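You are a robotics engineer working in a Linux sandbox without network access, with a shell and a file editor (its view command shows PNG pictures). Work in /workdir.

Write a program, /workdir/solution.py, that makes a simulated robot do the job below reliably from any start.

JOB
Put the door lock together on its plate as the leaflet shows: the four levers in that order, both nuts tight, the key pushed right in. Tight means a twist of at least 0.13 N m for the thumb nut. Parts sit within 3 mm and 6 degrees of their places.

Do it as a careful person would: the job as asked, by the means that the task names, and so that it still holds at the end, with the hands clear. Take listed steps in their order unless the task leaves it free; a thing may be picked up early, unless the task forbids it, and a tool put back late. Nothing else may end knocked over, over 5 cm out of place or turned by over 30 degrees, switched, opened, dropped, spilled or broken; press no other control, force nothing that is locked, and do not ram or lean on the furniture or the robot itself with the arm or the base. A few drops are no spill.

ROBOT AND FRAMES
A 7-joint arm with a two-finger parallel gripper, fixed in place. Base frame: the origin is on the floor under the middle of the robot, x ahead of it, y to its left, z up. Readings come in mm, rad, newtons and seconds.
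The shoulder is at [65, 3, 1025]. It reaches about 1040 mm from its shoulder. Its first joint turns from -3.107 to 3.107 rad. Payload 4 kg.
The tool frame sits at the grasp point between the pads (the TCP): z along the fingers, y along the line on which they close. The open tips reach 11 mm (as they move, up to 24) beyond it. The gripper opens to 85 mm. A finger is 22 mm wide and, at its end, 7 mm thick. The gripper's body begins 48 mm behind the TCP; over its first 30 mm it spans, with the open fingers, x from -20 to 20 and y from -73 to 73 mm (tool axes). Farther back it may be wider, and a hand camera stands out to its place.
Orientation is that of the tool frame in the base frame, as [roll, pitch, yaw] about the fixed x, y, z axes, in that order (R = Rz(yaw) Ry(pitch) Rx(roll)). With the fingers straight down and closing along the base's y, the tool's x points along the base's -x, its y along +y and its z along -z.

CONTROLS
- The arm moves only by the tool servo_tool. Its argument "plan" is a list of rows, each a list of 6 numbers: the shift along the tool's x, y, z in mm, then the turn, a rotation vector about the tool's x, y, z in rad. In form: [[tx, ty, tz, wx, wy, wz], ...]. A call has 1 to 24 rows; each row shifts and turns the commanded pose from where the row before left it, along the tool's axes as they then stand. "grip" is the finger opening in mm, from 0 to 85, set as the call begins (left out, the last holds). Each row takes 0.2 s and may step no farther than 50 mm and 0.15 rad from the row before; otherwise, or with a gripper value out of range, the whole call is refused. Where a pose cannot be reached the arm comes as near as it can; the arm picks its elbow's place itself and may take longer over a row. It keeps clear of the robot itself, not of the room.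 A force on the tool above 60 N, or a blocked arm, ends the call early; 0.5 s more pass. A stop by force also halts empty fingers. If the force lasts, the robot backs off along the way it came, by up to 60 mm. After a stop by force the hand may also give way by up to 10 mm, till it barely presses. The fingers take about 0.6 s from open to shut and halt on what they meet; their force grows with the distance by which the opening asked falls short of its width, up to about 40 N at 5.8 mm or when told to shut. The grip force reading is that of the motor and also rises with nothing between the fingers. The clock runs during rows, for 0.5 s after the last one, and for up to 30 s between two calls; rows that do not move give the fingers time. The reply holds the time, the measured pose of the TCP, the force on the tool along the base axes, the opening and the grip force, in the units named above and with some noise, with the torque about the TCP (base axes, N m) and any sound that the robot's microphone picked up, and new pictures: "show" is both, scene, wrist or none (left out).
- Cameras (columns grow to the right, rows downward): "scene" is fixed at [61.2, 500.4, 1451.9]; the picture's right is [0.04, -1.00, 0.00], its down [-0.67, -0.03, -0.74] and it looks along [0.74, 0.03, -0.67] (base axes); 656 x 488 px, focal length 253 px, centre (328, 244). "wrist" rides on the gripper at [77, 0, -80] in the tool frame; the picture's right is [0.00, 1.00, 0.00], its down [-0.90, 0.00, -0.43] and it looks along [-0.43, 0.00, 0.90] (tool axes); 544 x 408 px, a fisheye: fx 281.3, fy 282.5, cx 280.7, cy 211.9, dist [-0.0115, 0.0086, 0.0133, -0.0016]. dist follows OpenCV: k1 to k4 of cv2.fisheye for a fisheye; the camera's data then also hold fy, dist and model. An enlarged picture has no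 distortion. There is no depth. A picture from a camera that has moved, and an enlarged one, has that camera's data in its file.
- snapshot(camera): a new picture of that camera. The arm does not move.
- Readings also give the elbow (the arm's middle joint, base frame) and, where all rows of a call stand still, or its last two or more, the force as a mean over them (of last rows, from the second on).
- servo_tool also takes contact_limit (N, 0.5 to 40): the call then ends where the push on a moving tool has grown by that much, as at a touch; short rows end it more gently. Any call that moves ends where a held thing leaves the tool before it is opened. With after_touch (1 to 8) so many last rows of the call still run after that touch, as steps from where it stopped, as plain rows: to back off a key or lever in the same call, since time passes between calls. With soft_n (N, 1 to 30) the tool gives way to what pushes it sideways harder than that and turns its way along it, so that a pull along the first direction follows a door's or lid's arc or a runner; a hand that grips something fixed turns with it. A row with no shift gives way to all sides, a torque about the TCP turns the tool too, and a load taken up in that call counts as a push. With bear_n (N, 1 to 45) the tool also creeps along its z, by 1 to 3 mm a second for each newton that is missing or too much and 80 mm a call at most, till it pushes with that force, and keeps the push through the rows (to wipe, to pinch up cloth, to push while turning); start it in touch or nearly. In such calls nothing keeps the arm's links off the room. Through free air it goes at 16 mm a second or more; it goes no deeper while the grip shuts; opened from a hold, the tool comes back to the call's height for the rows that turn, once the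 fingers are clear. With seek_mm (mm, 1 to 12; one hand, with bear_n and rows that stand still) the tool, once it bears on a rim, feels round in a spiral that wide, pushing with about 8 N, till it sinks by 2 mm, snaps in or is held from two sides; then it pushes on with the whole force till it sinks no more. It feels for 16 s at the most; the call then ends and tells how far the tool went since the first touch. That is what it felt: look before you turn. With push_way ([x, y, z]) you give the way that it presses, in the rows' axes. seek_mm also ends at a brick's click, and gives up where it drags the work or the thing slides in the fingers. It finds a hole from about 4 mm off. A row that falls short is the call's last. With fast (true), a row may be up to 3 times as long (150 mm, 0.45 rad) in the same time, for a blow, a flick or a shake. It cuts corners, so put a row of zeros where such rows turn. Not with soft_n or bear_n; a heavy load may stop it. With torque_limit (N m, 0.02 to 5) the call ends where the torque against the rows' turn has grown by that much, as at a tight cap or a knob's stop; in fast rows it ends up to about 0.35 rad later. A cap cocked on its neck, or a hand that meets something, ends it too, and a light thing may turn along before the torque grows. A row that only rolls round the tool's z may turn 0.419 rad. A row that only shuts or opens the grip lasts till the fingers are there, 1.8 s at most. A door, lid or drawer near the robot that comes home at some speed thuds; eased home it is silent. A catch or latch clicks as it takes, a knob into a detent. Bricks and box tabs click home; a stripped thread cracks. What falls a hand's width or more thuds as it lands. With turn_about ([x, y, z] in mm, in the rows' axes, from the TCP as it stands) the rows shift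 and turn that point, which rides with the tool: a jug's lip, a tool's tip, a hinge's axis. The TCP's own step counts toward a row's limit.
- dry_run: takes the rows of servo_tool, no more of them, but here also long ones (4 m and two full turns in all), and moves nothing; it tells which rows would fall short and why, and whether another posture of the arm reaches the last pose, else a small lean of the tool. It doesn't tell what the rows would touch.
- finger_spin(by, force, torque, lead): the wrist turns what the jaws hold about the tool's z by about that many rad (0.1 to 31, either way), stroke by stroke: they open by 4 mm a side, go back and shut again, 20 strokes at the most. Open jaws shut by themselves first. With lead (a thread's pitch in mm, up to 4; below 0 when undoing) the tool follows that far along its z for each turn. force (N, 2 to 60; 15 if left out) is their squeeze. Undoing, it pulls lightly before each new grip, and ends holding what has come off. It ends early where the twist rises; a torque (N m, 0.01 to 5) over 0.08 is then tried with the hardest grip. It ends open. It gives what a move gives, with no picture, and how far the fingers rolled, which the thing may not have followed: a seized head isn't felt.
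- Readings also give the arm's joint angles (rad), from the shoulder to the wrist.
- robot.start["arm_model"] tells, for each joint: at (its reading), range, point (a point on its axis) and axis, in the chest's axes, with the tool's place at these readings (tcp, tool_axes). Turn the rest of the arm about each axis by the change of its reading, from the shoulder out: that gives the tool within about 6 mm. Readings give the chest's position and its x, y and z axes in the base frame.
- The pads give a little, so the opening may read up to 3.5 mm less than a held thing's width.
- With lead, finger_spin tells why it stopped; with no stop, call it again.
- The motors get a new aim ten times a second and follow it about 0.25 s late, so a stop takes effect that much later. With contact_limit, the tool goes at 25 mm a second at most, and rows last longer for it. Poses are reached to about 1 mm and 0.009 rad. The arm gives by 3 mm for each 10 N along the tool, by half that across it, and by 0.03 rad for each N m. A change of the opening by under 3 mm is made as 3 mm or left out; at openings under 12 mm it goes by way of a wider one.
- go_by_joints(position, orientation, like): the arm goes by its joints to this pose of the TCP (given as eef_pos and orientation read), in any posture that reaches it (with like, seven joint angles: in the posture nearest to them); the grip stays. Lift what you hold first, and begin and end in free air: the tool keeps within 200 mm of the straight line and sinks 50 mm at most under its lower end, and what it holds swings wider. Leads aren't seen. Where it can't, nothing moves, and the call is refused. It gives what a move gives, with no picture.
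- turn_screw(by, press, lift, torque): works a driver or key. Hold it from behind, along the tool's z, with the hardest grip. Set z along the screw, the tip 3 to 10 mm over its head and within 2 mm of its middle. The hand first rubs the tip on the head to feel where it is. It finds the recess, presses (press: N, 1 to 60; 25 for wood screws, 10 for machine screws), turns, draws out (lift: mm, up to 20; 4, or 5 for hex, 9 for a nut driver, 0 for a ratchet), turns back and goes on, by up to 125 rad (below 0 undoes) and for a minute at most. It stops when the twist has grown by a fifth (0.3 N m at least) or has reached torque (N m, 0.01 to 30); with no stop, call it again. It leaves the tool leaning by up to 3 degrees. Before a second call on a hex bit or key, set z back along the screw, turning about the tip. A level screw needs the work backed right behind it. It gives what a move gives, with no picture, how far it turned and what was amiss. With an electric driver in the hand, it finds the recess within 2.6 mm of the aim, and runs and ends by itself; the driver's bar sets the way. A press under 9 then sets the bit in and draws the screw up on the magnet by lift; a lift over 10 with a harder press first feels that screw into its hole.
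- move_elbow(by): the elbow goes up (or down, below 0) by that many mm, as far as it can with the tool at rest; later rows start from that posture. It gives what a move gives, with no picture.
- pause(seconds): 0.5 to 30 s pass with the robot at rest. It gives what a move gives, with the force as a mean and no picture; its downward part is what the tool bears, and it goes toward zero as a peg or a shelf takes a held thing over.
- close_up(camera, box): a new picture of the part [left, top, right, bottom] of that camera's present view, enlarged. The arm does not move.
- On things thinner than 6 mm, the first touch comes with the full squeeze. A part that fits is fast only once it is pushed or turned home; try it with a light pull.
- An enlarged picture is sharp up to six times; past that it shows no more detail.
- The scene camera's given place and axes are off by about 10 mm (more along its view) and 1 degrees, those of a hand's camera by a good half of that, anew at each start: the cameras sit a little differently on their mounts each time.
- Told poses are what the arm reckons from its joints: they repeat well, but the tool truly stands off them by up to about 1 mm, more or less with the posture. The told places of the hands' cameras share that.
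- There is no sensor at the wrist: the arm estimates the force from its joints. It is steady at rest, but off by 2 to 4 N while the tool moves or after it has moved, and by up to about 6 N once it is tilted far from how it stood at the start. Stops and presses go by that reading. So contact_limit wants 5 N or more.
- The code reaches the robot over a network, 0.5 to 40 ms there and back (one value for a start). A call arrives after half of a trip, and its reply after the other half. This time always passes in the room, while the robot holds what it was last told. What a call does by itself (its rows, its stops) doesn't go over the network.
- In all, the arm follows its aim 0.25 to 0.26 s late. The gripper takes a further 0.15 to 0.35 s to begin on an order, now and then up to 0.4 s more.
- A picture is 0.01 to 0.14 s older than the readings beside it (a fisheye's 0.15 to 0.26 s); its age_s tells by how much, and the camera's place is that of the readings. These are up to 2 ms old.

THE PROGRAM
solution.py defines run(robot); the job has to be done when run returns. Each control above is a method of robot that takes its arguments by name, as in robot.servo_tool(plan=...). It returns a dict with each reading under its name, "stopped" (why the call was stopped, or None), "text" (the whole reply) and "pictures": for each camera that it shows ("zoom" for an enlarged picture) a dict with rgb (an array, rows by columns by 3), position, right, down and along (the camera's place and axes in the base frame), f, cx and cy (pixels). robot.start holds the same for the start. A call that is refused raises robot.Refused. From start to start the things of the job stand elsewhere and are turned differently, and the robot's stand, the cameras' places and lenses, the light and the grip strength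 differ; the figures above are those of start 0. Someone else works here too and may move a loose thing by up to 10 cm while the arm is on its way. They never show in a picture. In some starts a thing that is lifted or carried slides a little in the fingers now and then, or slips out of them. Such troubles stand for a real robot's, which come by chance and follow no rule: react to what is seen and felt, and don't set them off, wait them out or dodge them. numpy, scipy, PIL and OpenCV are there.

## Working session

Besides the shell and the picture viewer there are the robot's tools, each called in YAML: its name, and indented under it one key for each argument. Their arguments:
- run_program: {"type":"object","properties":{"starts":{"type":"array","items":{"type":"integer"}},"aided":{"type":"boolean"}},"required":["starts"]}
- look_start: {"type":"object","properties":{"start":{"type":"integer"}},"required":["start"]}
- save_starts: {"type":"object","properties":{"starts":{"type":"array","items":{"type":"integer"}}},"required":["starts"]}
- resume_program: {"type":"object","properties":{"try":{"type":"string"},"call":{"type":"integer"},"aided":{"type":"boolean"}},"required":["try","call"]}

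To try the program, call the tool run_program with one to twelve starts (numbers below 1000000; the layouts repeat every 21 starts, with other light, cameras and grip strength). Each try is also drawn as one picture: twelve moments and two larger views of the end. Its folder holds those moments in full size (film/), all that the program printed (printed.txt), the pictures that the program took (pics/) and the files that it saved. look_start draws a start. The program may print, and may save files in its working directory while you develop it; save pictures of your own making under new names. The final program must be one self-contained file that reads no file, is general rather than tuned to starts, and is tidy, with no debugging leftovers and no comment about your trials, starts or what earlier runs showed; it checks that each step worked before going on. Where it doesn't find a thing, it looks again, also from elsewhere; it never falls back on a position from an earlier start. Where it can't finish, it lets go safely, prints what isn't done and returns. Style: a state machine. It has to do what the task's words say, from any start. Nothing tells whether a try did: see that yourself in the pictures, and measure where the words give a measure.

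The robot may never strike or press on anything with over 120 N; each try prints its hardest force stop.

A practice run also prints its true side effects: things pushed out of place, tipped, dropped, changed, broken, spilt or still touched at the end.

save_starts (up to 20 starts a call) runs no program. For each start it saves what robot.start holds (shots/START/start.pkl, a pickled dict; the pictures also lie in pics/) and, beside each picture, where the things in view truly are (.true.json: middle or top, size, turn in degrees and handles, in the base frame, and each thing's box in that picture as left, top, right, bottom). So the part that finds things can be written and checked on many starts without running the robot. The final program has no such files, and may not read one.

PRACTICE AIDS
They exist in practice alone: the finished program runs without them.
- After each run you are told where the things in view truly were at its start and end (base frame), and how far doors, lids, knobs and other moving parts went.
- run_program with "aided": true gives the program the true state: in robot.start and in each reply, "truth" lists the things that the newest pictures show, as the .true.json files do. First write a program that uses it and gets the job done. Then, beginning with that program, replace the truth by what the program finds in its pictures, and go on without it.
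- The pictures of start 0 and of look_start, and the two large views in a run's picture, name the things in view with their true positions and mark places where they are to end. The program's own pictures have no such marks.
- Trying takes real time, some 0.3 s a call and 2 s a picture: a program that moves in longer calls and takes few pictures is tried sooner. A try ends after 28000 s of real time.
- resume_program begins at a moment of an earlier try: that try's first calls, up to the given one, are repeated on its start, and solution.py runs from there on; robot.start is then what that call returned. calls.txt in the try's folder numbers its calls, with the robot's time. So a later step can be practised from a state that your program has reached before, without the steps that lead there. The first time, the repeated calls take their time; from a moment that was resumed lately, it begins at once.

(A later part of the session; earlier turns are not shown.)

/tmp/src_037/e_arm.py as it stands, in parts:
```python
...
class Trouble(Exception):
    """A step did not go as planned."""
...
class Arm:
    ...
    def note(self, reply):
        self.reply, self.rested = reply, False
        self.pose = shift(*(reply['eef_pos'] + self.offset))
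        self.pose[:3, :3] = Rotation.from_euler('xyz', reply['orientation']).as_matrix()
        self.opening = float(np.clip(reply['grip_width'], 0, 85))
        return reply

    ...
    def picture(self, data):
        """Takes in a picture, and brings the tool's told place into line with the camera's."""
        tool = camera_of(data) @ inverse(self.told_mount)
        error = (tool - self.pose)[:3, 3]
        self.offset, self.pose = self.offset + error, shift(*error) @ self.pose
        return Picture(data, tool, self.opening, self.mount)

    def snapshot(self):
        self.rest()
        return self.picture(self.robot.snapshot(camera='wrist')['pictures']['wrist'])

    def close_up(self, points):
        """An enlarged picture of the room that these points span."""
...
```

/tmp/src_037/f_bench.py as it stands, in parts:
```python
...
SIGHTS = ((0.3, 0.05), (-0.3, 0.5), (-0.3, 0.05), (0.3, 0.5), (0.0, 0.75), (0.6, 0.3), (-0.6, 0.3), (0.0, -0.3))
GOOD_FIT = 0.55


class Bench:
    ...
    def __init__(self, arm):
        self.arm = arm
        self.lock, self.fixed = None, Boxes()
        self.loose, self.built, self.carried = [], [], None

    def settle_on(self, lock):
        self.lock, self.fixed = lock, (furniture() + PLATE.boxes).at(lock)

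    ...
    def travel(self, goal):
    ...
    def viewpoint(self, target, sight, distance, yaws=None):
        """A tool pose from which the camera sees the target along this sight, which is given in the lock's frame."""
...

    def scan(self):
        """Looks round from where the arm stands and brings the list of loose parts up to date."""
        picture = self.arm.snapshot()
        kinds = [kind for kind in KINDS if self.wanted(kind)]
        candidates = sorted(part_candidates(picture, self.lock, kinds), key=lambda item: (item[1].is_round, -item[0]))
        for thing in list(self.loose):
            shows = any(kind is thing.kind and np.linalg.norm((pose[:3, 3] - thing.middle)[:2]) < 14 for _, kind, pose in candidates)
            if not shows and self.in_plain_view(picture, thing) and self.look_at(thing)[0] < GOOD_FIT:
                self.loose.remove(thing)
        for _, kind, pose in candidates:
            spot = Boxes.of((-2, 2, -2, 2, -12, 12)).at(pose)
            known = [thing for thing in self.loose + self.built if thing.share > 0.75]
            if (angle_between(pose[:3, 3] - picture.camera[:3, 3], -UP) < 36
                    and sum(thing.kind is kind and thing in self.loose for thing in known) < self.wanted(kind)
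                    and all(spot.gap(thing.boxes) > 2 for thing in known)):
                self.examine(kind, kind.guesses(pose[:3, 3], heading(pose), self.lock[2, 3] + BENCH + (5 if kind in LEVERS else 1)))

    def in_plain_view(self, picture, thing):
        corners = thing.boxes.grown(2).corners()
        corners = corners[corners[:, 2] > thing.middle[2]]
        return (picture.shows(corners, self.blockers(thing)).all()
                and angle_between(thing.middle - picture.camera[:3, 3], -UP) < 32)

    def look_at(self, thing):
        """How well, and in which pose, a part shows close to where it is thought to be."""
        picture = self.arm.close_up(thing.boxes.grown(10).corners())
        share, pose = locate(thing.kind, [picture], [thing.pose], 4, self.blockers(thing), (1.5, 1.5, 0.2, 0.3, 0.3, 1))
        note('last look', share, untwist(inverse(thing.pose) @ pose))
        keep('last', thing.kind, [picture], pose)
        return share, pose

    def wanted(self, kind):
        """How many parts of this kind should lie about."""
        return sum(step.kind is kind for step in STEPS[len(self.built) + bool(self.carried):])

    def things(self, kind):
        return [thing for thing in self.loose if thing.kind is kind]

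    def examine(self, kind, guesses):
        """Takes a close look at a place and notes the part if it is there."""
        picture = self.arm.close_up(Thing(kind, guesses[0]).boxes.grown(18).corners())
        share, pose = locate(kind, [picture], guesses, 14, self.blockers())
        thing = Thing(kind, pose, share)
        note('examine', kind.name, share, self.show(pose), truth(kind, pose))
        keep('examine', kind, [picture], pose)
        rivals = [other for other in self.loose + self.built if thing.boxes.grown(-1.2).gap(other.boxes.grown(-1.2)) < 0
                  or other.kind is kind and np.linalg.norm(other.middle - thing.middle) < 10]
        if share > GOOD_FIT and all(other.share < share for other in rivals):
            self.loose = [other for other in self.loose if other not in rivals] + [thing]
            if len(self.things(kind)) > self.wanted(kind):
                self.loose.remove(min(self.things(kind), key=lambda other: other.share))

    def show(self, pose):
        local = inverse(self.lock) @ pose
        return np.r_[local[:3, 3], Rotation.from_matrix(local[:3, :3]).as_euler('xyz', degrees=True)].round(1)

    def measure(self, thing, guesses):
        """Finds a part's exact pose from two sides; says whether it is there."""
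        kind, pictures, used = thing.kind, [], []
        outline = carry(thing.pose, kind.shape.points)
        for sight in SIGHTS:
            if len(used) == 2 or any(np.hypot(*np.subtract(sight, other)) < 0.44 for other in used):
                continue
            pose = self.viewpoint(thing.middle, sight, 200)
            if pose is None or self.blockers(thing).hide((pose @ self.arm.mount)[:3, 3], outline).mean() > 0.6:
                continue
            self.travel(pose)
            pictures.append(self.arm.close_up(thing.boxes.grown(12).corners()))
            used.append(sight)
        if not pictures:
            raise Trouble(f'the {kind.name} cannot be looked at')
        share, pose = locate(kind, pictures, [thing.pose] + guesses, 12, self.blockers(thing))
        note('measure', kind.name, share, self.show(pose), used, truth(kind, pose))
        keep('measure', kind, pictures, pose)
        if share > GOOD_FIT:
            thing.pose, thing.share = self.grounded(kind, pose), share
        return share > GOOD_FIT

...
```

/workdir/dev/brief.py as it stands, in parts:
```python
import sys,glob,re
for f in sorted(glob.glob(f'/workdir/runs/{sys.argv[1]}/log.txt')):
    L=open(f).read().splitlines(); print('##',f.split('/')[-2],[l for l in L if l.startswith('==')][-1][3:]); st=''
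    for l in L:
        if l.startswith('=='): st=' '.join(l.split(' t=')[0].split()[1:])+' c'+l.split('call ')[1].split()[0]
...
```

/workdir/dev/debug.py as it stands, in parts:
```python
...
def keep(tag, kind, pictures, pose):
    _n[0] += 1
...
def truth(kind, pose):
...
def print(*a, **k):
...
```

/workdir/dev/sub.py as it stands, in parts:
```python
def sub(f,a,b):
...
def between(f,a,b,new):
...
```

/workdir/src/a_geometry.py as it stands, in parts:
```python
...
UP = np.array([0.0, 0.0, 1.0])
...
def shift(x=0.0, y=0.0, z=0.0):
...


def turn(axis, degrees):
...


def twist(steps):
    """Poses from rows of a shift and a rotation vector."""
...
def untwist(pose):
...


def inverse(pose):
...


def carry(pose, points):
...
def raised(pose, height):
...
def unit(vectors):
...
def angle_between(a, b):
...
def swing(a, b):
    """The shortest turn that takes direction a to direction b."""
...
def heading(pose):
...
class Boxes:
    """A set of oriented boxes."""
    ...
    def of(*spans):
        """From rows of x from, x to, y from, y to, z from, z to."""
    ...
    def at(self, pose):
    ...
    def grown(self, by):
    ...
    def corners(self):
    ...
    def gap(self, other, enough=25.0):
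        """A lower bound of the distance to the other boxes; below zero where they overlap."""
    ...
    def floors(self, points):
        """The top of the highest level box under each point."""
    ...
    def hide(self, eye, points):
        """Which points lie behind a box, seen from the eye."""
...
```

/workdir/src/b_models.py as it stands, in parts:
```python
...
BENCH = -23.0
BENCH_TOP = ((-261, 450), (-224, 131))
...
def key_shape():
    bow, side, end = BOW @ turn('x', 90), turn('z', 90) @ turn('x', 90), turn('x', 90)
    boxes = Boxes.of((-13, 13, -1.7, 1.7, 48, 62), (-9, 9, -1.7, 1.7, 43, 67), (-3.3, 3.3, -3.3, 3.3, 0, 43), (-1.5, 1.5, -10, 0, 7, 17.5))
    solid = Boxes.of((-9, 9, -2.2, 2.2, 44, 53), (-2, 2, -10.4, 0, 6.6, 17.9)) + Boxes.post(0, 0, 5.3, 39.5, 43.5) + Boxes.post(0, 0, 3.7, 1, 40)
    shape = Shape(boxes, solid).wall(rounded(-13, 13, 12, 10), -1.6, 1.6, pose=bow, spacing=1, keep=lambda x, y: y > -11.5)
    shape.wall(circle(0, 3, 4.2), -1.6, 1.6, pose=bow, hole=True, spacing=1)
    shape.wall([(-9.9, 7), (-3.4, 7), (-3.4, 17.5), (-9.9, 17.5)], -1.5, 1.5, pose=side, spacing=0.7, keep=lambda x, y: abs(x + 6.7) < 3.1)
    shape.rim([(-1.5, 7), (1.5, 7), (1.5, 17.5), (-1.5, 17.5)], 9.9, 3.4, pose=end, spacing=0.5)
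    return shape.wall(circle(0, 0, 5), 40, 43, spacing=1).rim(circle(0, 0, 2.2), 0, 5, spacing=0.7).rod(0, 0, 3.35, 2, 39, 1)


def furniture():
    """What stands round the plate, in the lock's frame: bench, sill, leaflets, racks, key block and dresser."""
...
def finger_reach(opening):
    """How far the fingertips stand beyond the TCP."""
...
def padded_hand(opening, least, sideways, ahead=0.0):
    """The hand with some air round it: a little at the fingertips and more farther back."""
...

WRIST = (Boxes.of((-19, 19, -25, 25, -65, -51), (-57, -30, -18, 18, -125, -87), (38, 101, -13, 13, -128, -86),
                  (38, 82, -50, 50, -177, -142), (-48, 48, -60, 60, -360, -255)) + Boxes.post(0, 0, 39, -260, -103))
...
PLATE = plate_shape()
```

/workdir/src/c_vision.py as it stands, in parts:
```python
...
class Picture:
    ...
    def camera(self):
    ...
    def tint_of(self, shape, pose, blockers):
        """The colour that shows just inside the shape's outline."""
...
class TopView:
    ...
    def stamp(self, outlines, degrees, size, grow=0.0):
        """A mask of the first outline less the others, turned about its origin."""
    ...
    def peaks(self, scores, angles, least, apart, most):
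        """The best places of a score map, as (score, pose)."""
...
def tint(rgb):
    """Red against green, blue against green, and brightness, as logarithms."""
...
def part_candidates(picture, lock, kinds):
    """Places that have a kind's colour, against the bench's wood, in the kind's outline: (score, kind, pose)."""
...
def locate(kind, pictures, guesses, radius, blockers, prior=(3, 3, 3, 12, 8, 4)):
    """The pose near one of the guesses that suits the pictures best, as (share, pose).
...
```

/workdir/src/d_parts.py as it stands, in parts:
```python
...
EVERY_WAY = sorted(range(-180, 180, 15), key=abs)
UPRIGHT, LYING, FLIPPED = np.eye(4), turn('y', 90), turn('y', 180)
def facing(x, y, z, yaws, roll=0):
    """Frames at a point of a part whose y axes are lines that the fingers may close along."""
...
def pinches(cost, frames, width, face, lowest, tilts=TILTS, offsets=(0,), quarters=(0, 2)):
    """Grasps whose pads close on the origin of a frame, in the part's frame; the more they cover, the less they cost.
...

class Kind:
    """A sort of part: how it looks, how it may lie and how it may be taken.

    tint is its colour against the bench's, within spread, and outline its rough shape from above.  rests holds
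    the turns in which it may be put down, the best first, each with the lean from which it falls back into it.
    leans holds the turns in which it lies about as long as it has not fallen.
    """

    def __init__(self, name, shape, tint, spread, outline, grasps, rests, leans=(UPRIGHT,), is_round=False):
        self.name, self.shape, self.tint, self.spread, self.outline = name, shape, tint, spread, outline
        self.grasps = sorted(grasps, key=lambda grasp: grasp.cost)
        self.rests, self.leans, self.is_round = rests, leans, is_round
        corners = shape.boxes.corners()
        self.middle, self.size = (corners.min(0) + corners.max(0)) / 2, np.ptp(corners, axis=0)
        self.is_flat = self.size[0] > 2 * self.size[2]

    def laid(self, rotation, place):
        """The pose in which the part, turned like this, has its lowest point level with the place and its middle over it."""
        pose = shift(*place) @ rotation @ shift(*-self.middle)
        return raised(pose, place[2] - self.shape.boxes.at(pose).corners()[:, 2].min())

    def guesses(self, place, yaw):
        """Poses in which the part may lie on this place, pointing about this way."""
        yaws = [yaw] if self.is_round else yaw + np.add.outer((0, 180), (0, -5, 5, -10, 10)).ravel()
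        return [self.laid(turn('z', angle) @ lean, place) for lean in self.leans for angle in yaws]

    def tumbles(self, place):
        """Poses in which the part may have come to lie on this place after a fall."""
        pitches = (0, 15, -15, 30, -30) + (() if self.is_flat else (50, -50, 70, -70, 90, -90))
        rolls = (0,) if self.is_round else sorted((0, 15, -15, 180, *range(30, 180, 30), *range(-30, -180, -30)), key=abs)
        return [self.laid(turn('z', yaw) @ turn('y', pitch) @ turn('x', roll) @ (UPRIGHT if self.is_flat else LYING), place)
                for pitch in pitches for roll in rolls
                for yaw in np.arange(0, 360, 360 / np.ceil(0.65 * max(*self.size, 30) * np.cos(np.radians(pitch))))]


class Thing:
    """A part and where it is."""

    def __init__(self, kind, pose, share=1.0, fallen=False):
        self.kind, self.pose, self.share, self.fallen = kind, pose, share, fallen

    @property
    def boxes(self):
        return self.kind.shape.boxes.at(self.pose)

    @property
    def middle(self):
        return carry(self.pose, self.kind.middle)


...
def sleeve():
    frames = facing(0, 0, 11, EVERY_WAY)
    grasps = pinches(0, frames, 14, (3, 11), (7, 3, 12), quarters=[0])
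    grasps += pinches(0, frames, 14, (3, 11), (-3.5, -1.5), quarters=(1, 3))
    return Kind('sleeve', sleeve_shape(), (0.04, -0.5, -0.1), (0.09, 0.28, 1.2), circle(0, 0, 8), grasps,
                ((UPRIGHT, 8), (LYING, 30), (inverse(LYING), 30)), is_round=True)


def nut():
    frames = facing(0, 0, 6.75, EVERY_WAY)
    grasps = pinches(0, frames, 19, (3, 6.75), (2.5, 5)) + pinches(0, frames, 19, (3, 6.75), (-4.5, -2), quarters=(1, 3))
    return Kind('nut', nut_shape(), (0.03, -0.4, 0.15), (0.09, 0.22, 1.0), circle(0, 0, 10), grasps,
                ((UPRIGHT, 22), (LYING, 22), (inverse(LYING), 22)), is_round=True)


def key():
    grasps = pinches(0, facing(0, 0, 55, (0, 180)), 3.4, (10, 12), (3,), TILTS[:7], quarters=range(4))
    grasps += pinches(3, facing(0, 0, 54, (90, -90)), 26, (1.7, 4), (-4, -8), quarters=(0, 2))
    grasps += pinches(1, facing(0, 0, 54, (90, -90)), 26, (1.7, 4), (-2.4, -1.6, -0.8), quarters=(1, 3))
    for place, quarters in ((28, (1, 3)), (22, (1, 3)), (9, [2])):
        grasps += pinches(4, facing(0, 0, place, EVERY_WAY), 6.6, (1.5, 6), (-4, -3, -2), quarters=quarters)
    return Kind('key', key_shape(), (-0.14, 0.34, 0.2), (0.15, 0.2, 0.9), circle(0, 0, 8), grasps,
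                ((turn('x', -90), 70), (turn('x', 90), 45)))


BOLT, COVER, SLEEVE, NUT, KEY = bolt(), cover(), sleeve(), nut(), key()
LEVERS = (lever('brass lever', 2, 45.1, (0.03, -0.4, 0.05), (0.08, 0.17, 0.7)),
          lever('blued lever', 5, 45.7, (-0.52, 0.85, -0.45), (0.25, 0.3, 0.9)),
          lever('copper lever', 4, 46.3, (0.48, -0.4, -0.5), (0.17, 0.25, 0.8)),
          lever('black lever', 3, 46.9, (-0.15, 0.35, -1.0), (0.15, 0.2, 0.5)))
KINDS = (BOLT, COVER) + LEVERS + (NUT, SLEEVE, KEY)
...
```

```bash
cd /workdir && cat dev/t_hunt.py; grep -h DROPPED runs/038_*/log.txt; python3 dev/brief.py '037_*'
```

```text
import time; t0=time.time()
exec(open('/workdir/dev/lib.py').read())
print('import',time.time()-t0,{k.name:(len(k.grasps),len(k.tumbles(np.zeros(3)))) for k in KINDS})
for f in sorted(glob.glob('/workdir/runs/038_*/drops.pkl')):
    for i,r in enumerate(pickle.load(open(f,'rb'))):
        if not r['truth']: continue
        k=KIND[r['kind']]; p=Picture(*r['wide']); c=np.array(r['truth']['centre'],float); eye=p.camera[:3,3]
        cs=part_candidates(p,r['lock'],[k])
        def miss(pose):
            d=pose[:3,3]-eye; q=eye+d*(c[2]-eye[2])/d[2]; return np.linalg.norm(q-c)
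        print(f.split('start')[1].split('/')[0]+':%d'%i,k.name,r['truth']['tilt'],p.shows(c[None])[0],[(round(s,2),int(miss(q))) for s,_,q in cs])
DROPPED key from [  0.5 -15.2  74.8] to [-9.6 48.1  6.6] tilt 153
DROPPED nut from [100.6  -4.3  43.6] to [83.8 -7.6  4.6] tilt 0
DROPPED sleeve from [ 58.2 -66.8  43.5] to [ 52.  -60.9 -12.4] tilt 0
DROPPED nut from [ 44.4 -14.3  59.2] to [119.6  25.9 -15.4] tilt 180
DROPPED sleeve from [ 9.2 20.1 54.5] to [ 66.5  80.3 -17.4] tilt 90
DROPPED brass lever from [-180.2    5.7   28.1] to [-156.5    1.1  -13.4] tilt 0
DROPPED copper lever from [-192.2   55.3   50.7] to [-187.6   58.8  -14.4] tilt 0
DROPPED bolt from [ 75.6 -57.7  41.7] to [122.  -66.7 -11.4] tilt 175
DROPPED cover from [39.8  6.2 68.2] to [ 44.1 -12.7  24.6] tilt 12
DROPPED nut from [ 51.8 -12.5  64.5] to [ 43.5 -13.9  38.7] tilt 0
DROPPED sleeve from [108.4 -60.5  43.5] to [ 65.6 -83.4 -17.3] tilt 90
DROPPED brass lever from [-41.2  11.9  50.8] to [-36.1   2.7  10.7] tilt 65
DROPPED bolt from [13.3 13.  59.8] to [16.7 13.1 16.7] tilt 14
DROPPED key from [ 32.8 -23.8  81.8] to [ 33.3 -74.5 -16.3] tilt 87
DROPPED nut from [-43.8 -13.6  49.5] to [-42.7 -14.8  38.7] tilt 0
DROPPED nut from [ 103.7 -119.7   25.2] to [ 100.7 -113.1  -15.3] tilt 0
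DROPPED brass lever from [-75.4   6.5  55.8] to [-56.2   1.4   0.7] tilt 180
DROPPED bolt from [-160.3 -161.5   10. ] to [-160.7 -158.3  -17.3] tilt 0
DROPPED cover from [ 0.4  0.1 84.2] to [-1.7 -4.7 26.7] tilt 15
DROPPED key from [ 66.5 -32.5  78.6] to [119.    3.9 -18.2] tilt 99
DROPPED nut from [ 196.5 -153.2   16.1] to [ 172.5 -139.   -15.2] tilt 0
DROPPED nut from [ 43.4 -14.2  50.2] to [ 43.3 -13.7  38.8] tilt 0
DROPPED sleeve from [ 44.3 -13.4  57.8] to [ 43.3 -13.7  57.8] tilt 0
DROPPED brass lever from [-18.8  10.5  54.5] to [30.6  0.5  3.8] tilt 175
DROPPED copper lever from [-22.2  17.8  45.2] to [-7.6 10.4  4.8] tilt 16
DROPPED bolt from [ -80.5 -115.3   63.5] to [ -77.  -106.9  -17.2] tilt 0
## 037_start2 FINISH  t=1452 call 556 cpu 32
   PICK blued lever c146 | !! pick: the blued lever is not in the fingers
## 037_start3 FINISH  t=1470 call 552 cpu 38
   INSERT key c503 | !! insert: the key does not go in
   INSERT key c514 | !! insert: the key does not go in
   INSERT key c525 | !! insert: the key does not go in
## 037_start4 FINISH  t=1617 call 617 cpu 32
   SET_DOWN black lever c268 | == SET_DOWN black lever t=529 call 268 cpu 18
## 037_start5 FINISH key t=1588 call 718 cpu 49
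   PICK blued lever c162 |   stopped: servo_tool stopped in row 3: the held thing left the tool; the commanded pose is now the measured one
   PICK blued lever c162 | !! pick: the blued lever is not in the fingers
   ALIGN black lever c308 |   stopped: servo_tool stopped in row 1: the held thing left the tool; the commanded pose is now the measured one
   ALIGN black lever c308 | !! align: the arm was stopped on its way
   ALIGN left sleeve c377 | !! align: the left sleeve does not come to rest in the fingers
   ALIGN left sleeve c398 | !! align: the left sleeve does not come to rest in the fingers
   SET_DOWN left sleeve c416 | == SET_DOWN left sleeve t=743 call 416 cpu 36
   ALIGN key c648 |   stopped: servo_tool stopped in row 12: the held thing left the tool; the commanded pose is now the measured one
   ALIGN key c648 | !! align: the arm was stopped on its way
   LOCATE key c655 | !! locate: the key is not to be seen
   LOCATE key c678 | !! locate: the key is not to be seen
   LOCATE key c698 | !! locate: the key is not to be seen
   LOCATE key c718 | !! locate: the key is not to be seen
   FINISH key c718 | !! Not done: key
## 037_start7 FINISH  t=1332 call 533 cpu 35
   ALIGN copper lever c218 | held 1.11 [ 0.16  0.2  -0.11  0.25  0.14  0.24] T:OFF d=[-2.3  1.  -1.8] tilt=0/0 yaw+0
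   INSERT key c507 | !! insert: the key does not go in
## 037_start8 FINISH brass lever t=254 call 149 cpu 21
   INSERT brass lever c112 | !! insert: the brass lever is not in the fingers
   LOCATE brass lever c119 | !! locate: the brass lever is not to be seen
   LOCATE brass lever c129 | !! locate: the brass lever is not to be seen
   LOCATE brass lever c139 | !! locate: the brass lever is not to be seen
   LOCATE brass lever c149 | !! locate: the brass lever is not to be seen
   FINISH brass lever c149 | !! Not done: brass lever, blued lever, copper lever, black lever, left sleeve, right sleeve, cover, left nut, right nut, key
```

```bash
cd /workdir && cat dev/sub.py && python3 - <<'EOF'
exec(open('/workdir/dev/sub.py').read())
# ---- vision
between('src/c_vision.py', 'def part_candidates(', 'def locate(', '''class BenchView(TopView):
    """The bench from above, at the level of what lies on it, with the tint of its wood."""

    def __init__(self, picture, lock):
        level, eye = 12, carry(inverse(lock), picture.camera[:3, 3])
        bench = eye[:2, None] + (np.array(BENCH_TOP) - eye[:2, None]) * (1 - level / (eye[2] - BENCH))
        super().__init__(picture, raised(lock, BENCH + level), bench.ravel(), 0.5)
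        self.tints = tint(self.rgb)
        self.wood = np.median(self.tints[self.valid > 0], 0) if self.valid.any() else np.zeros(3)

    def candidates(self, kind, least, most):
        """Places that have a kind's colour in the kind's outline, as (score, pose)."""
        likeness = (self.valid / (1 + kind.mismatch(self.tints - self.wood) ** 4)).astype(np.float32)
        scores, angles = np.zeros(likeness.shape, np.float32), np.zeros(likeness.shape)
        size = int((np.abs(kind.outline).max() + 22) * self.scale)
        for degrees in [0] if kind.is_round else range(0, 180, 10):
            inner = self.stamp([kind.outline], degrees, size, -2)
            outer = self.stamp([kind.outline], degrees, size, 14) - self.stamp([kind.outline], degrees, size, 6)
            score = cv2.filter2D(likeness, -1, inner / inner.sum() - outer / outer.sum(), borderType=cv2.BORDER_CONSTANT)
            angles[score > scores] = degrees
            scores = np.maximum(score, scores)
        return self.peaks(scores, angles, least, np.abs(kind.outline).max() + 10, most)


''')
EOF
grep -n "def locate" -B3 src/c_vision.py; python3 - <<'EOF'
import glob,re,numpy as np,collections
d=collections.defaultdict(list)
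for f in glob.glob('/workdir/runs/03[47]_*/log.txt'):
    st=''
    for l in open(f):
        if l.startswith('=='): st=l.split()[1]
        m=re.match(r'measure (.*?) (\d\.\d+) ',l)
        if m: d[st,m.group(1)].append(float(m.group(2)))
for k in sorted(d): print(k,len(d[k]),sorted(d[k])[:5])
EOF
```

```text
def sub(f,a,b):
    f='/workdir/src/'+f if '/' not in f else f
    s=open(f).read(); assert s.count(a)==1,(f,s.count(a),a[:60]); open(f,'w').write(s.replace(a,b))
def between(f,a,b,new):
    f='/workdir/src/'+f if '/' not in f else f
    s=open(f).read(); i=s.index(a); j=s.index(b,i+1) if b else len(s); open(f,'w').write(s[:i]+new+s[j:])
274-        return self.peaks(scores, angles, least, np.abs(kind.outline).max() + 10, most)
275-
276-
277:def locate(kind, pictures, guesses, radius, blockers, prior=(3, 3, 3, 12, 8, 4)):
('CHECK', 'black lever') 10 [0.92, 0.95, 0.98, 0.98, 0.99]
('CHECK', 'blued lever') 10 [0.99, 1.04, 1.06, 1.07, 1.08]
('CHECK', 'bolt') 11 [0.74, 0.77, 0.83, 0.83, 0.83]
('CHECK', 'brass lever') 10 [0.94, 1.0, 1.01, 1.02, 1.02]
('CHECK', 'copper lever') 10 [0.89, 0.91, 0.93, 0.94, 0.96]
('CHECK', 'cover') 10 [0.89, 0.93, 0.93, 0.95, 0.95]
('CHECK', 'key') 8 [0.7, 0.72, 0.74, 0.75, 0.76]
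('CHECK', 'nut') 19 [0.85, 0.93, 0.96, 0.96, 0.97]
('CHECK', 'sleeve') 20 [0.97, 0.98, 1.01, 1.01, 1.01]
('LOCATE', 'black lever') 12 [1.05, 1.05, 1.06, 1.07, 1.08]
('LOCATE', 'blued lever') 19 [0.23, 0.28, 0.89, 0.94, 0.94]
('LOCATE', 'bolt') 15 [0.45, 0.68, 0.71, 0.76, 0.77]
('LOCATE', 'brass lever') 11 [1.01, 1.05, 1.05, 1.07, 1.07]
('LOCATE', 'copper lever') 20 [0.95, 0.96, 0.97, 0.98, 0.99]
('LOCATE', 'cover') 13 [0.74, 0.98, 1.03, 1.04, 1.05]
('LOCATE', 'key') 12 [0.09, 0.65, 0.69, 0.71, 0.74]
('LOCATE', 'nut') 27 [0.0, 1.02, 1.03, 1.05, 1.05]
('LOCATE', 'sleeve') 21 [0.96, 1.0, 1.01, 1.02, 1.02]
```

```bash
cd /workdir && python3 - <<'EOF'
exec(open('/workdir/dev/sub.py').read())
between('d_parts.py', 'class Kind:', 'class Thing:', '''class Kind:
    """A sort of part: how it looks, how it may lie and how it may be taken.

    tint is its colour against the bench's, within spread, and outline its rough shape from above.  rests holds
    the turns in which it may be put down, the best first, each with the lean from which it falls back into it.
    leans holds the turns in which it lies about as long as it has not fallen.
    """

    def __init__(self, name, shape, tint, spread, outline, grasps, rests, leans=(UPRIGHT,), is_round=False):
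        self.name, self.shape, self.tint, self.spread, self.outline = name, shape, np.array(tint), spread, outline
        self.grasps = sorted(grasps, key=lambda grasp: grasp.cost)
        self.rests, self.leans, self.is_round = rests, leans, is_round
        self.corners = shape.boxes.corners()
        self.middle, self.size = (self.corners.min(0) + self.corners.max(0)) / 2, np.ptp(self.corners, axis=0)
        self.is_flat = self.size[0] > 2 * self.size[2]

    def mismatch(self, tints):
        return np.linalg.norm((tints - self.tint) / self.spread, axis=-1)

    def misfit(self, pose, ideal):
        """How far the part's extremities are from where they should be: across and up."""
        points = np.array([[0, 0, 0], 2 * self.middle]) if self.is_round else self.corners
        miss = carry(pose, points) - carry(ideal, points)
        return np.linalg.norm(miss[:, :2], axis=1).max(), max(miss[:, 2], key=abs)

    def laid(self, rotation, place):
        """The pose in which the part, turned like this, has its lowest point level with the place and its middle over it."""
        pose = shift(*(place - carry(rotation, self.middle))) @ rotation
        return raised(pose, place[2] - carry(pose, self.corners)[:, 2].min())

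    def guesses(self, place, yaw):
        """Poses in which the part may lie on this place, pointing about this way."""
        yaws = [yaw] if self.is_round else yaw + np.add.outer((0, 180), (0, -5, 5, -10, 10)).ravel()
        return [self.laid(turn('z', angle) @ lean, place) for lean in self.leans for angle in yaws]

    def tumbles(self, place, like=None):
        """Poses in which the part may have come to lie on this place after a fall, or those that point like this one."""
        pitches = (0, 15, -15, 30, -30) + (() if self.is_flat else (50, -50, 70, -70, 90, -90))
        rolls = (0,) if self.is_round else sorted((0, 15, -15, 180, *range(30, 180, 30), *range(-30, -180, -30)), key=abs)
        turns = [turn('z', yaw) @ turn('y', pitch) @ turn('x', roll) @ (UPRIGHT if self.is_flat else LYING)
                 for pitch in pitches for roll in rolls
                 for yaw in np.arange(0, 360, 360 / np.ceil(0.65 * max(*self.size, 30) * np.cos(np.radians(pitch))))]
        length = 0 if self.is_flat else 2
        return [self.laid(rotation, place) for rotation in turns if like is None or abs(rotation[:3, length] @ like[:3, length]) > 0.82]

    def squared(self, pose, way):
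        """A round part's pose, spun about its axis so that its x axis points this way as well as it can."""
        x, y, _ = way @ pose[:3, :3]
        return pose @ turn('z', np.degrees(np.arctan2(y, x))) if self.is_round and np.hypot(x, y) > 0.1 else pose

    def releases(self, held, width, rest, limit):
        """How a part held like this can be let go over a level top at the origin, to end in this rest: (cost, lean, tool)."""
        held, hand = self.squared(held, np.array([1, 0, 0])), open_hand(width, 2).corners()
        righting = untwist(swing((rest @ inverse(held))[:3, 2], -UP))
        for lean in np.minimum(np.linspace(0, limit, 6), np.degrees(np.linalg.norm(righting))):
            tool = self.laid(twist(unit(righting) * np.radians(lean)) @ rest, np.zeros(3)) @ inverse(held)
            lift = max(0.5, 0.2 - carry(tool, hand)[:, 2].min())
            if lift < 12 and angle_between(tool[:3, 2], -UP) < 65:
                yield lean / 8 + lift / 2 + angle_between(tool[:3, 2], -UP) / 12, lean, raised(tool, lift)


''')
sub('d_parts.py', '''    grasps += pinches(0, frames, 14, (3, 11), (-3.5, -1.5), quarters=(1, 3))''',
 '''    grasps += pinches(0, frames, 14, (3, 11), (1, 3), offsets=(0, 5, -5), quarters=(1, 3))''')
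sub('d_parts.py', '''pinches(0, frames, 19, (3, 6.75), (-4.5, -2), quarters=(1, 3))''','''pinches(0, frames, 19, (3, 6.75), (-4.5, -2), quarters=(1, 3))''')
EOF
python3 - <<'EOF'
import glob
for f in ['a_geometry','b_models']: exec(open(f'/workdir/src/{f}.py').read())
s=open('/workdir/src/d_parts.py').read(); exec(s[:s.index('class Kind')])
for q in (0,1,2,3):
  for low in (-3.5,1):
    g=pinches(0,facing(0,0,11,[0]),14,(3,11),(low,),(0,57,-57),quarters=[q])
    for x in g:
        tip=carry(x.pose,np.array([[-11,0,finger_reach(14)],[11,0,finger_reach(14)]]))
        print(q,low,round(x.cost,1),x.pose[:3,2].round(2),tip.round(1).tolist())
EOF
```

```text
0 -3.5 0.4 [ 0. -0. -1.] [[-11.0, -0.0, -3.4], [11.0, -0.0, -3.4]]
0 -3.5 6.1 [-0.84 -0.   -0.54] [[-19.7, -0.0, 14.9], [-7.8, -0.0, -3.5]]
0 -3.5 6.1 [ 0.84 -0.   -0.54] [[7.8, -0.0, -3.5], [19.7, -0.0, 14.9]]
0 1 0.4 [ 0. -0. -1.] [[-11.0, -0.0, 1.1], [11.0, -0.0, 1.1]]
0 1 6.2 [-0.84 -0.   -0.54] [[-18.4, -0.0, 19.4], [-6.4, -0.0, 1.0]]
0 1 6.2 [ 0.84 -0.   -0.54] [[6.4, -0.0, 1.0], [18.4, -0.0, 19.4]]
1 -3.5 0.4 [-1. -0. -0.] [[-6.4, -0.0, 22.0], [-6.4, -0.0, 0.0]]
1 -3.5 6.4 [-0.54 -0.    0.84] [[11.9, -0.0, 26.1], [-6.5, -0.0, 14.1]]
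1 -3.5 6.4 [-0.54 -0.   -0.84] [[-6.5, -0.0, 7.9], [11.9, -0.0, -4.1]]
1 1 0.6 [-1. -0. -0.] [[-1.9, -0.0, 22.0], [-1.9, -0.0, 0.0]]
1 1 8.6 [-0.54 -0.    0.84] [[16.4, -0.0, 24.5], [-2.0, -0.0, 12.5]]
1 1 8.6 [-0.54 -0.   -0.84] [[-2.0, -0.0, 9.5], [16.4, -0.0, -2.5]]
2 -3.5 0.4 [-0. -0.  1.] [[11.0, -0.0, 25.4], [-11.0, -0.0, 25.4]]
2 -3.5 6.1 [ 0.84 -0.    0.54] [[19.7, -0.0, 7.1], [7.8, -0.0, 25.5]]
2 -3.5 6.1 [-0.84 -0.    0.54] [[-7.8, -0.0, 25.5], [-19.7, -0.0, 7.1]]
2 1 0.4 [-0. -0.  1.] [[11.0, -0.0, 21.0], [-11.0, -0.0, 21.0]]
2 1 6.2 [ 0.84 -0.    0.54] [[18.4, -0.0, 2.6], [6.4, -0.0, 21.0]]
2 1 6.2 [-0.84 -0.    0.54] [[-6.4, -0.0, 21.0], [-18.4, -0.0, 2.6]]
3 -3.5 0.4 [ 1. -0.  0.] [[6.5, -0.0, 0.0], [6.4, -0.0, 22.0]]
3 -3.5 6.4 [ 0.54 -0.   -0.84] [[-11.9, -0.0, -4.1], [6.5, -0.0, 7.9]]
3 -3.5 6.4 [ 0.54 -0.    0.84] [[6.5, -0.0, 14.1], [-11.9, -0.0, 26.1]]
3 1 0.6 [ 1. -0.  0.] [[2.0, -0.0, 0.0], [1.9, -0.0, 22.0]]
3 1 8.6 [ 0.54 -0.   -0.84] [[-16.4, -0.0, -2.5], [2.0, -0.0, 9.5]]
3 1 8.6 [ 0.54 -0.    0.84] [[2.0, -0.0, 12.5], [-16.4, -0.0, 24.5]]
```

```bash
cd /workdir && python3 - <<'EOF'
exec(open('/workdir/dev/sub.py').read())
sub('d_parts.py', '(3, 11), (1, 3), offsets=(0, 5, -5), quarters=(1, 3))', '(3, 11), (-3, -1.5), offsets=(0, 5, -5), quarters=(1, 3))')
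sub('d_parts.py', '''spun about its axis so that its x axis points this way as well as it can."""
        x, y, _ = way @ pose[:3, :3]
        return pose @ turn('z', np.degrees(np.arctan2(y, x)))''', '''spun about its axis so that its y axis points this way."""
        x, y, _ = way @ pose[:3, :3]
        return pose @ turn('z', np.degrees(np.arctan2(-x, y)))''')
sub('d_parts.py', "self.squared(held, np.array([1, 0, 0])), open_hand(width, 2).corners()", "self.squared(held, np.array([0, 1, 0])), open_hand(width, 2, 0.5).corners()")
sub('d_parts.py', "facing(0, 0, place, EVERY_WAY), 6.6,", "facing(0, 0, place, np.arange(0, 360, 7.5)), 6.6,")
sub('b_models.py', "(-1.5, 1.5, -10, 0, 7, 17.5))\n", "(-1.5, 1.5, -10, 0, 7, 17.5),\n                     (-4.5, 4.5, -4.5, 4.5, 40, 43))\n")
sub('b_models.py', '''WRIST = (Boxes''', '''def slack(width):
    """The opening that lets go of a thing of this width."""
    return min(85, max(width + 8, 15))


def open_hand(width, sideways, ahead):
    return padded_hand(slack(width), width, sideways, ahead)


WRIST = (Boxes''')
sub('c_vision.py', "def locate(kind, pictures, guesses, radius, blockers, prior=(3, 3, 3, 12, 8, 4)):", "def locate(kind, pictures, guesses, radius, blockers, prior):")

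# ---- bench
sub('f_bench.py', "GOOD_FIT = 0.55\n", "GOOD_FIT = 0.55\nAT_REST, ANYHOW = (3, 3, 3, 12, 8, 4), (4, 4, 10, 12, 10, 6)\n")
sub('f_bench.py', '''        self.lock, self.fixed = None, Boxes()
        self.loose, self.built, self.carried = [], [], None
''', '''        self.lock, self.level, self.fixed, self.wood = None, None, Boxes(), None
        self.loose, self.built, self.mirages, self.carried = [], [], [], None
''')
sub('f_bench.py', "self.lock, self.fixed = lock, (furniture() + PLATE.boxes).at(lock)", "self.lock, self.level, self.fixed = lock, lock[2, 3] + BENCH, (furniture() + PLATE.boxes).at(lock)")
between('f_bench.py', '    def scan(self):', '    def in_plain_view', '''    def overlook(self):
        picture = self.arm.snapshot()
        view = BenchView(picture, self.lock)
        self.wood = view.wood
        return picture, view

    def scan(self):
        """Looks round from where the arm stands and brings the list of loose parts up to date."""
        picture, view = self.overlook()
        candidates = [(kind, score, pose) for kind in KINDS if self.wanted(kind)
                      for score, pose in view.candidates(kind, 0.25, 8 if kind.is_round else 3)]
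        for thing in list(self.loose):
            shows = any(kind is thing.kind and np.linalg.norm((pose[:3, 3] - thing.middle)[:2]) < 14 for kind, _, pose in candidates)
            if not shows and self.in_plain_view(picture, thing) and self.look_at(thing)[0] < GOOD_FIT:
                self.loose.remove(thing)
        for kind, _, pose in sorted(candidates, key=lambda item: (item[0].is_round, -item[1])):
            spot = Boxes.of((-2, 2, -2, 2, -12, 12)).at(pose)
            known = [thing for thing in self.loose + self.built if thing.share > 0.75]
            if (angle_between(pose[:3, 3] - view.eye, -UP) < 36 and self.missing(kind, 0.75)
                    and all(spot.gap(thing.boxes) > 2 for thing in known)):
                self.examine(kind, kind.guesses(np.r_[pose[:2, 3], self.level + (5 if kind in LEVERS else 1)], heading(pose)))

    def search(self, kind, hints):
        """Looks from where the arm stands for a part that may lie anyhow: in the hinted poses, and where its colour shows."""
        view = self.overlook()[1]
        spots = [pose[:3, 3] for _, pose in view.candidates(kind, 0.15, 8)] + [carry(hints[-1], kind.middle)]
        for guesses in itertools.chain(([hint] for hint in hints), (kind.tumbles(self.ground(view.eye, spot)) for spot in spots)):
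            if not self.missing(kind, 0.9):
                return
            if angle_between(carry(guesses[0], kind.middle) - view.eye, -UP) < 36:
                self.examine(kind, guesses, fallen=True)

    def ground(self, eye, point):
        """The place on the bench, or on what stands there, of a part that shows toward this point."""
        obstacles, patch = self.obstacles(), np.mgrid[-8:9:8, -8:9:8, 20:21].reshape(3, -1).T
        for height in self.level + np.arange(70, 0, -3):
            place = eye + (point - eye) * (height - eye[2]) / (point[2] - eye[2])
            floor = max(np.median(obstacles.floors(place + patch)), self.level)
            if height < floor + 10:
                return np.r_[place[:2], floor]

''')
between('f_bench.py', '    def examine(self', '    def show(self', '''    def missing(self, kind, least=0.0):
        return sum(thing.share > least for thing in self.things(kind)) < self.wanted(kind)

    def coloured(self, kind, pictures, pose, blockers):
        """Whether the colour within the outline is the kind's rather than another's; the key is too thin to tell."""
        tints = [picture.tint_of(kind.shape, pose, blockers) - self.wood for picture in pictures]
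        return kind is KEY or any(kind.mismatch(seen) < 1 + min(other.mismatch(seen) for other in KINDS) for seen in tints)

    def examine(self, kind, guesses, fallen=False):
        """Takes a close look at a place and notes the part if it is there."""
        picture = self.arm.close_up(carry(np.array(guesses), kind.shape.boxes.grown(18).corners()).reshape(-1, 3))
        radius, prior = (np.clip(0.35 * kind.size.max(), 14, 30), ANYHOW) if len(guesses) > 100 else (14, AT_REST)
        share, pose = locate(kind, [picture], guesses, radius, self.blockers(), prior)
        thing = Thing(kind, pose, share, fallen)
        note('examine', kind.name, len(guesses), share, self.show(pose), self.coloured(kind, [picture], pose, self.blockers()), truth(kind, pose))
        keep('examine', kind, [picture], pose)
        if share < GOOD_FIT or fallen and (share < 0.62 or not self.coloured(kind, [picture], pose, self.blockers())):
            return
        alike = [other for other in self.loose + self.built + self.mirages if not fallen or kind.mismatch(other.kind.tint) < 2]
        rivals = [other for other in alike if thing.boxes.grown(-1.2).gap(other.boxes.grown(-1.2)) < 0
                  or other.kind is kind and np.linalg.norm(other.middle - thing.middle) < 10]
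        if all(other.share < share for other in rivals):
            self.loose = [other for other in self.loose if other not in rivals] + [thing]
            if len(self.things(kind)) > self.wanted(kind):
                self.loose.remove(min(self.things(kind), key=lambda other: other.share))

''')
between('f_bench.py', '    def measure(self', None, '''    def views_of(self, thing, count, margin):
        """Enlarged pictures of a part from different sides."""
        pictures, used, outline = [], [], carry(thing.pose, thing.kind.shape.points)
        for sight in SIGHTS:
            if len(used) == count or any(np.hypot(*np.subtract(sight, other)) < 0.44 for other in used):
                continue
            pose = self.viewpoint(thing.middle, sight, 200)
            if pose is not None and self.blockers(thing).hide((pose @ self.arm.mount)[:3, 3], outline).mean() < 0.6:
                self.travel(pose)
                pictures.append(self.arm.close_up(thing.boxes.grown(margin).corners()))
                used.append(sight)
        if not pictures:
            raise Trouble(f'the {thing.kind.name} cannot be looked at')
        return pictures

    def measure(self, thing, guesses):
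        """Finds a loose part's exact pose; says whether it is there, and forgets it if it is not."""
        kind, blockers = thing.kind, self.blockers(thing)
        if thing.fallen:
            pictures = self.views_of(thing, 3, 18)
            guesses = [shift(*(thing.middle - carry(pose, kind.middle))) @ pose for pose in kind.tumbles(thing.middle, thing.pose)]
            share, pose = locate(kind, pictures, [thing.pose] + guesses, 16, blockers, ANYHOW)
        else:
            pictures = self.views_of(thing, 2, 12)
            share, pose = locate(kind, pictures, [thing.pose] + guesses, 12, blockers, AT_REST)
        note('measure', kind.name, share, self.show(pose), len(pictures), self.coloured(kind, pictures, pose, blockers), truth(kind, pose))
        keep('measure', kind, pictures, pose)
        if share > GOOD_FIT and (not thing.fallen or self.coloured(kind, pictures, pose, blockers)):
            thing.pose, thing.share = self.grounded(kind, pose), share
            return True
        self.loose.remove(thing)
        self.mirages += [Thing(kind, thing.pose, min(thing.share + 0.05, 0.85))] * thing.fallen
        return False

    def grounded(self, kind, pose):
        """The pose made exact where the part lies flat on the bench; a sleeve's top is the end that is easier to reach."""
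        middle = carry(pose, kind.middle)
        if kind is SLEEVE and pose[:3, 2] @ (UP + 0.4 * unit(self.arm.shoulder - middle)) < 0:
            pose = pose @ shift(*2 * kind.middle) @ FLIPPED
        pose = kind.squared(pose, np.cross(UP, pose[:3, 2]))
        for rest, _ in kind.rests if kind is not KEY else ():
            up = pose[:3, :3] @ rest[2, :3]
            flat = kind.laid(swing(up, UP) @ pose, np.r_[middle[:2], self.level])
            if angle_between(up, UP) < (6 if kind.is_round else 2.5) and abs(carry(flat, kind.middle)[2] - middle[2]) < 1.3:
                return flat
        return pose
''')
EOF
```

```text
(no output)
```

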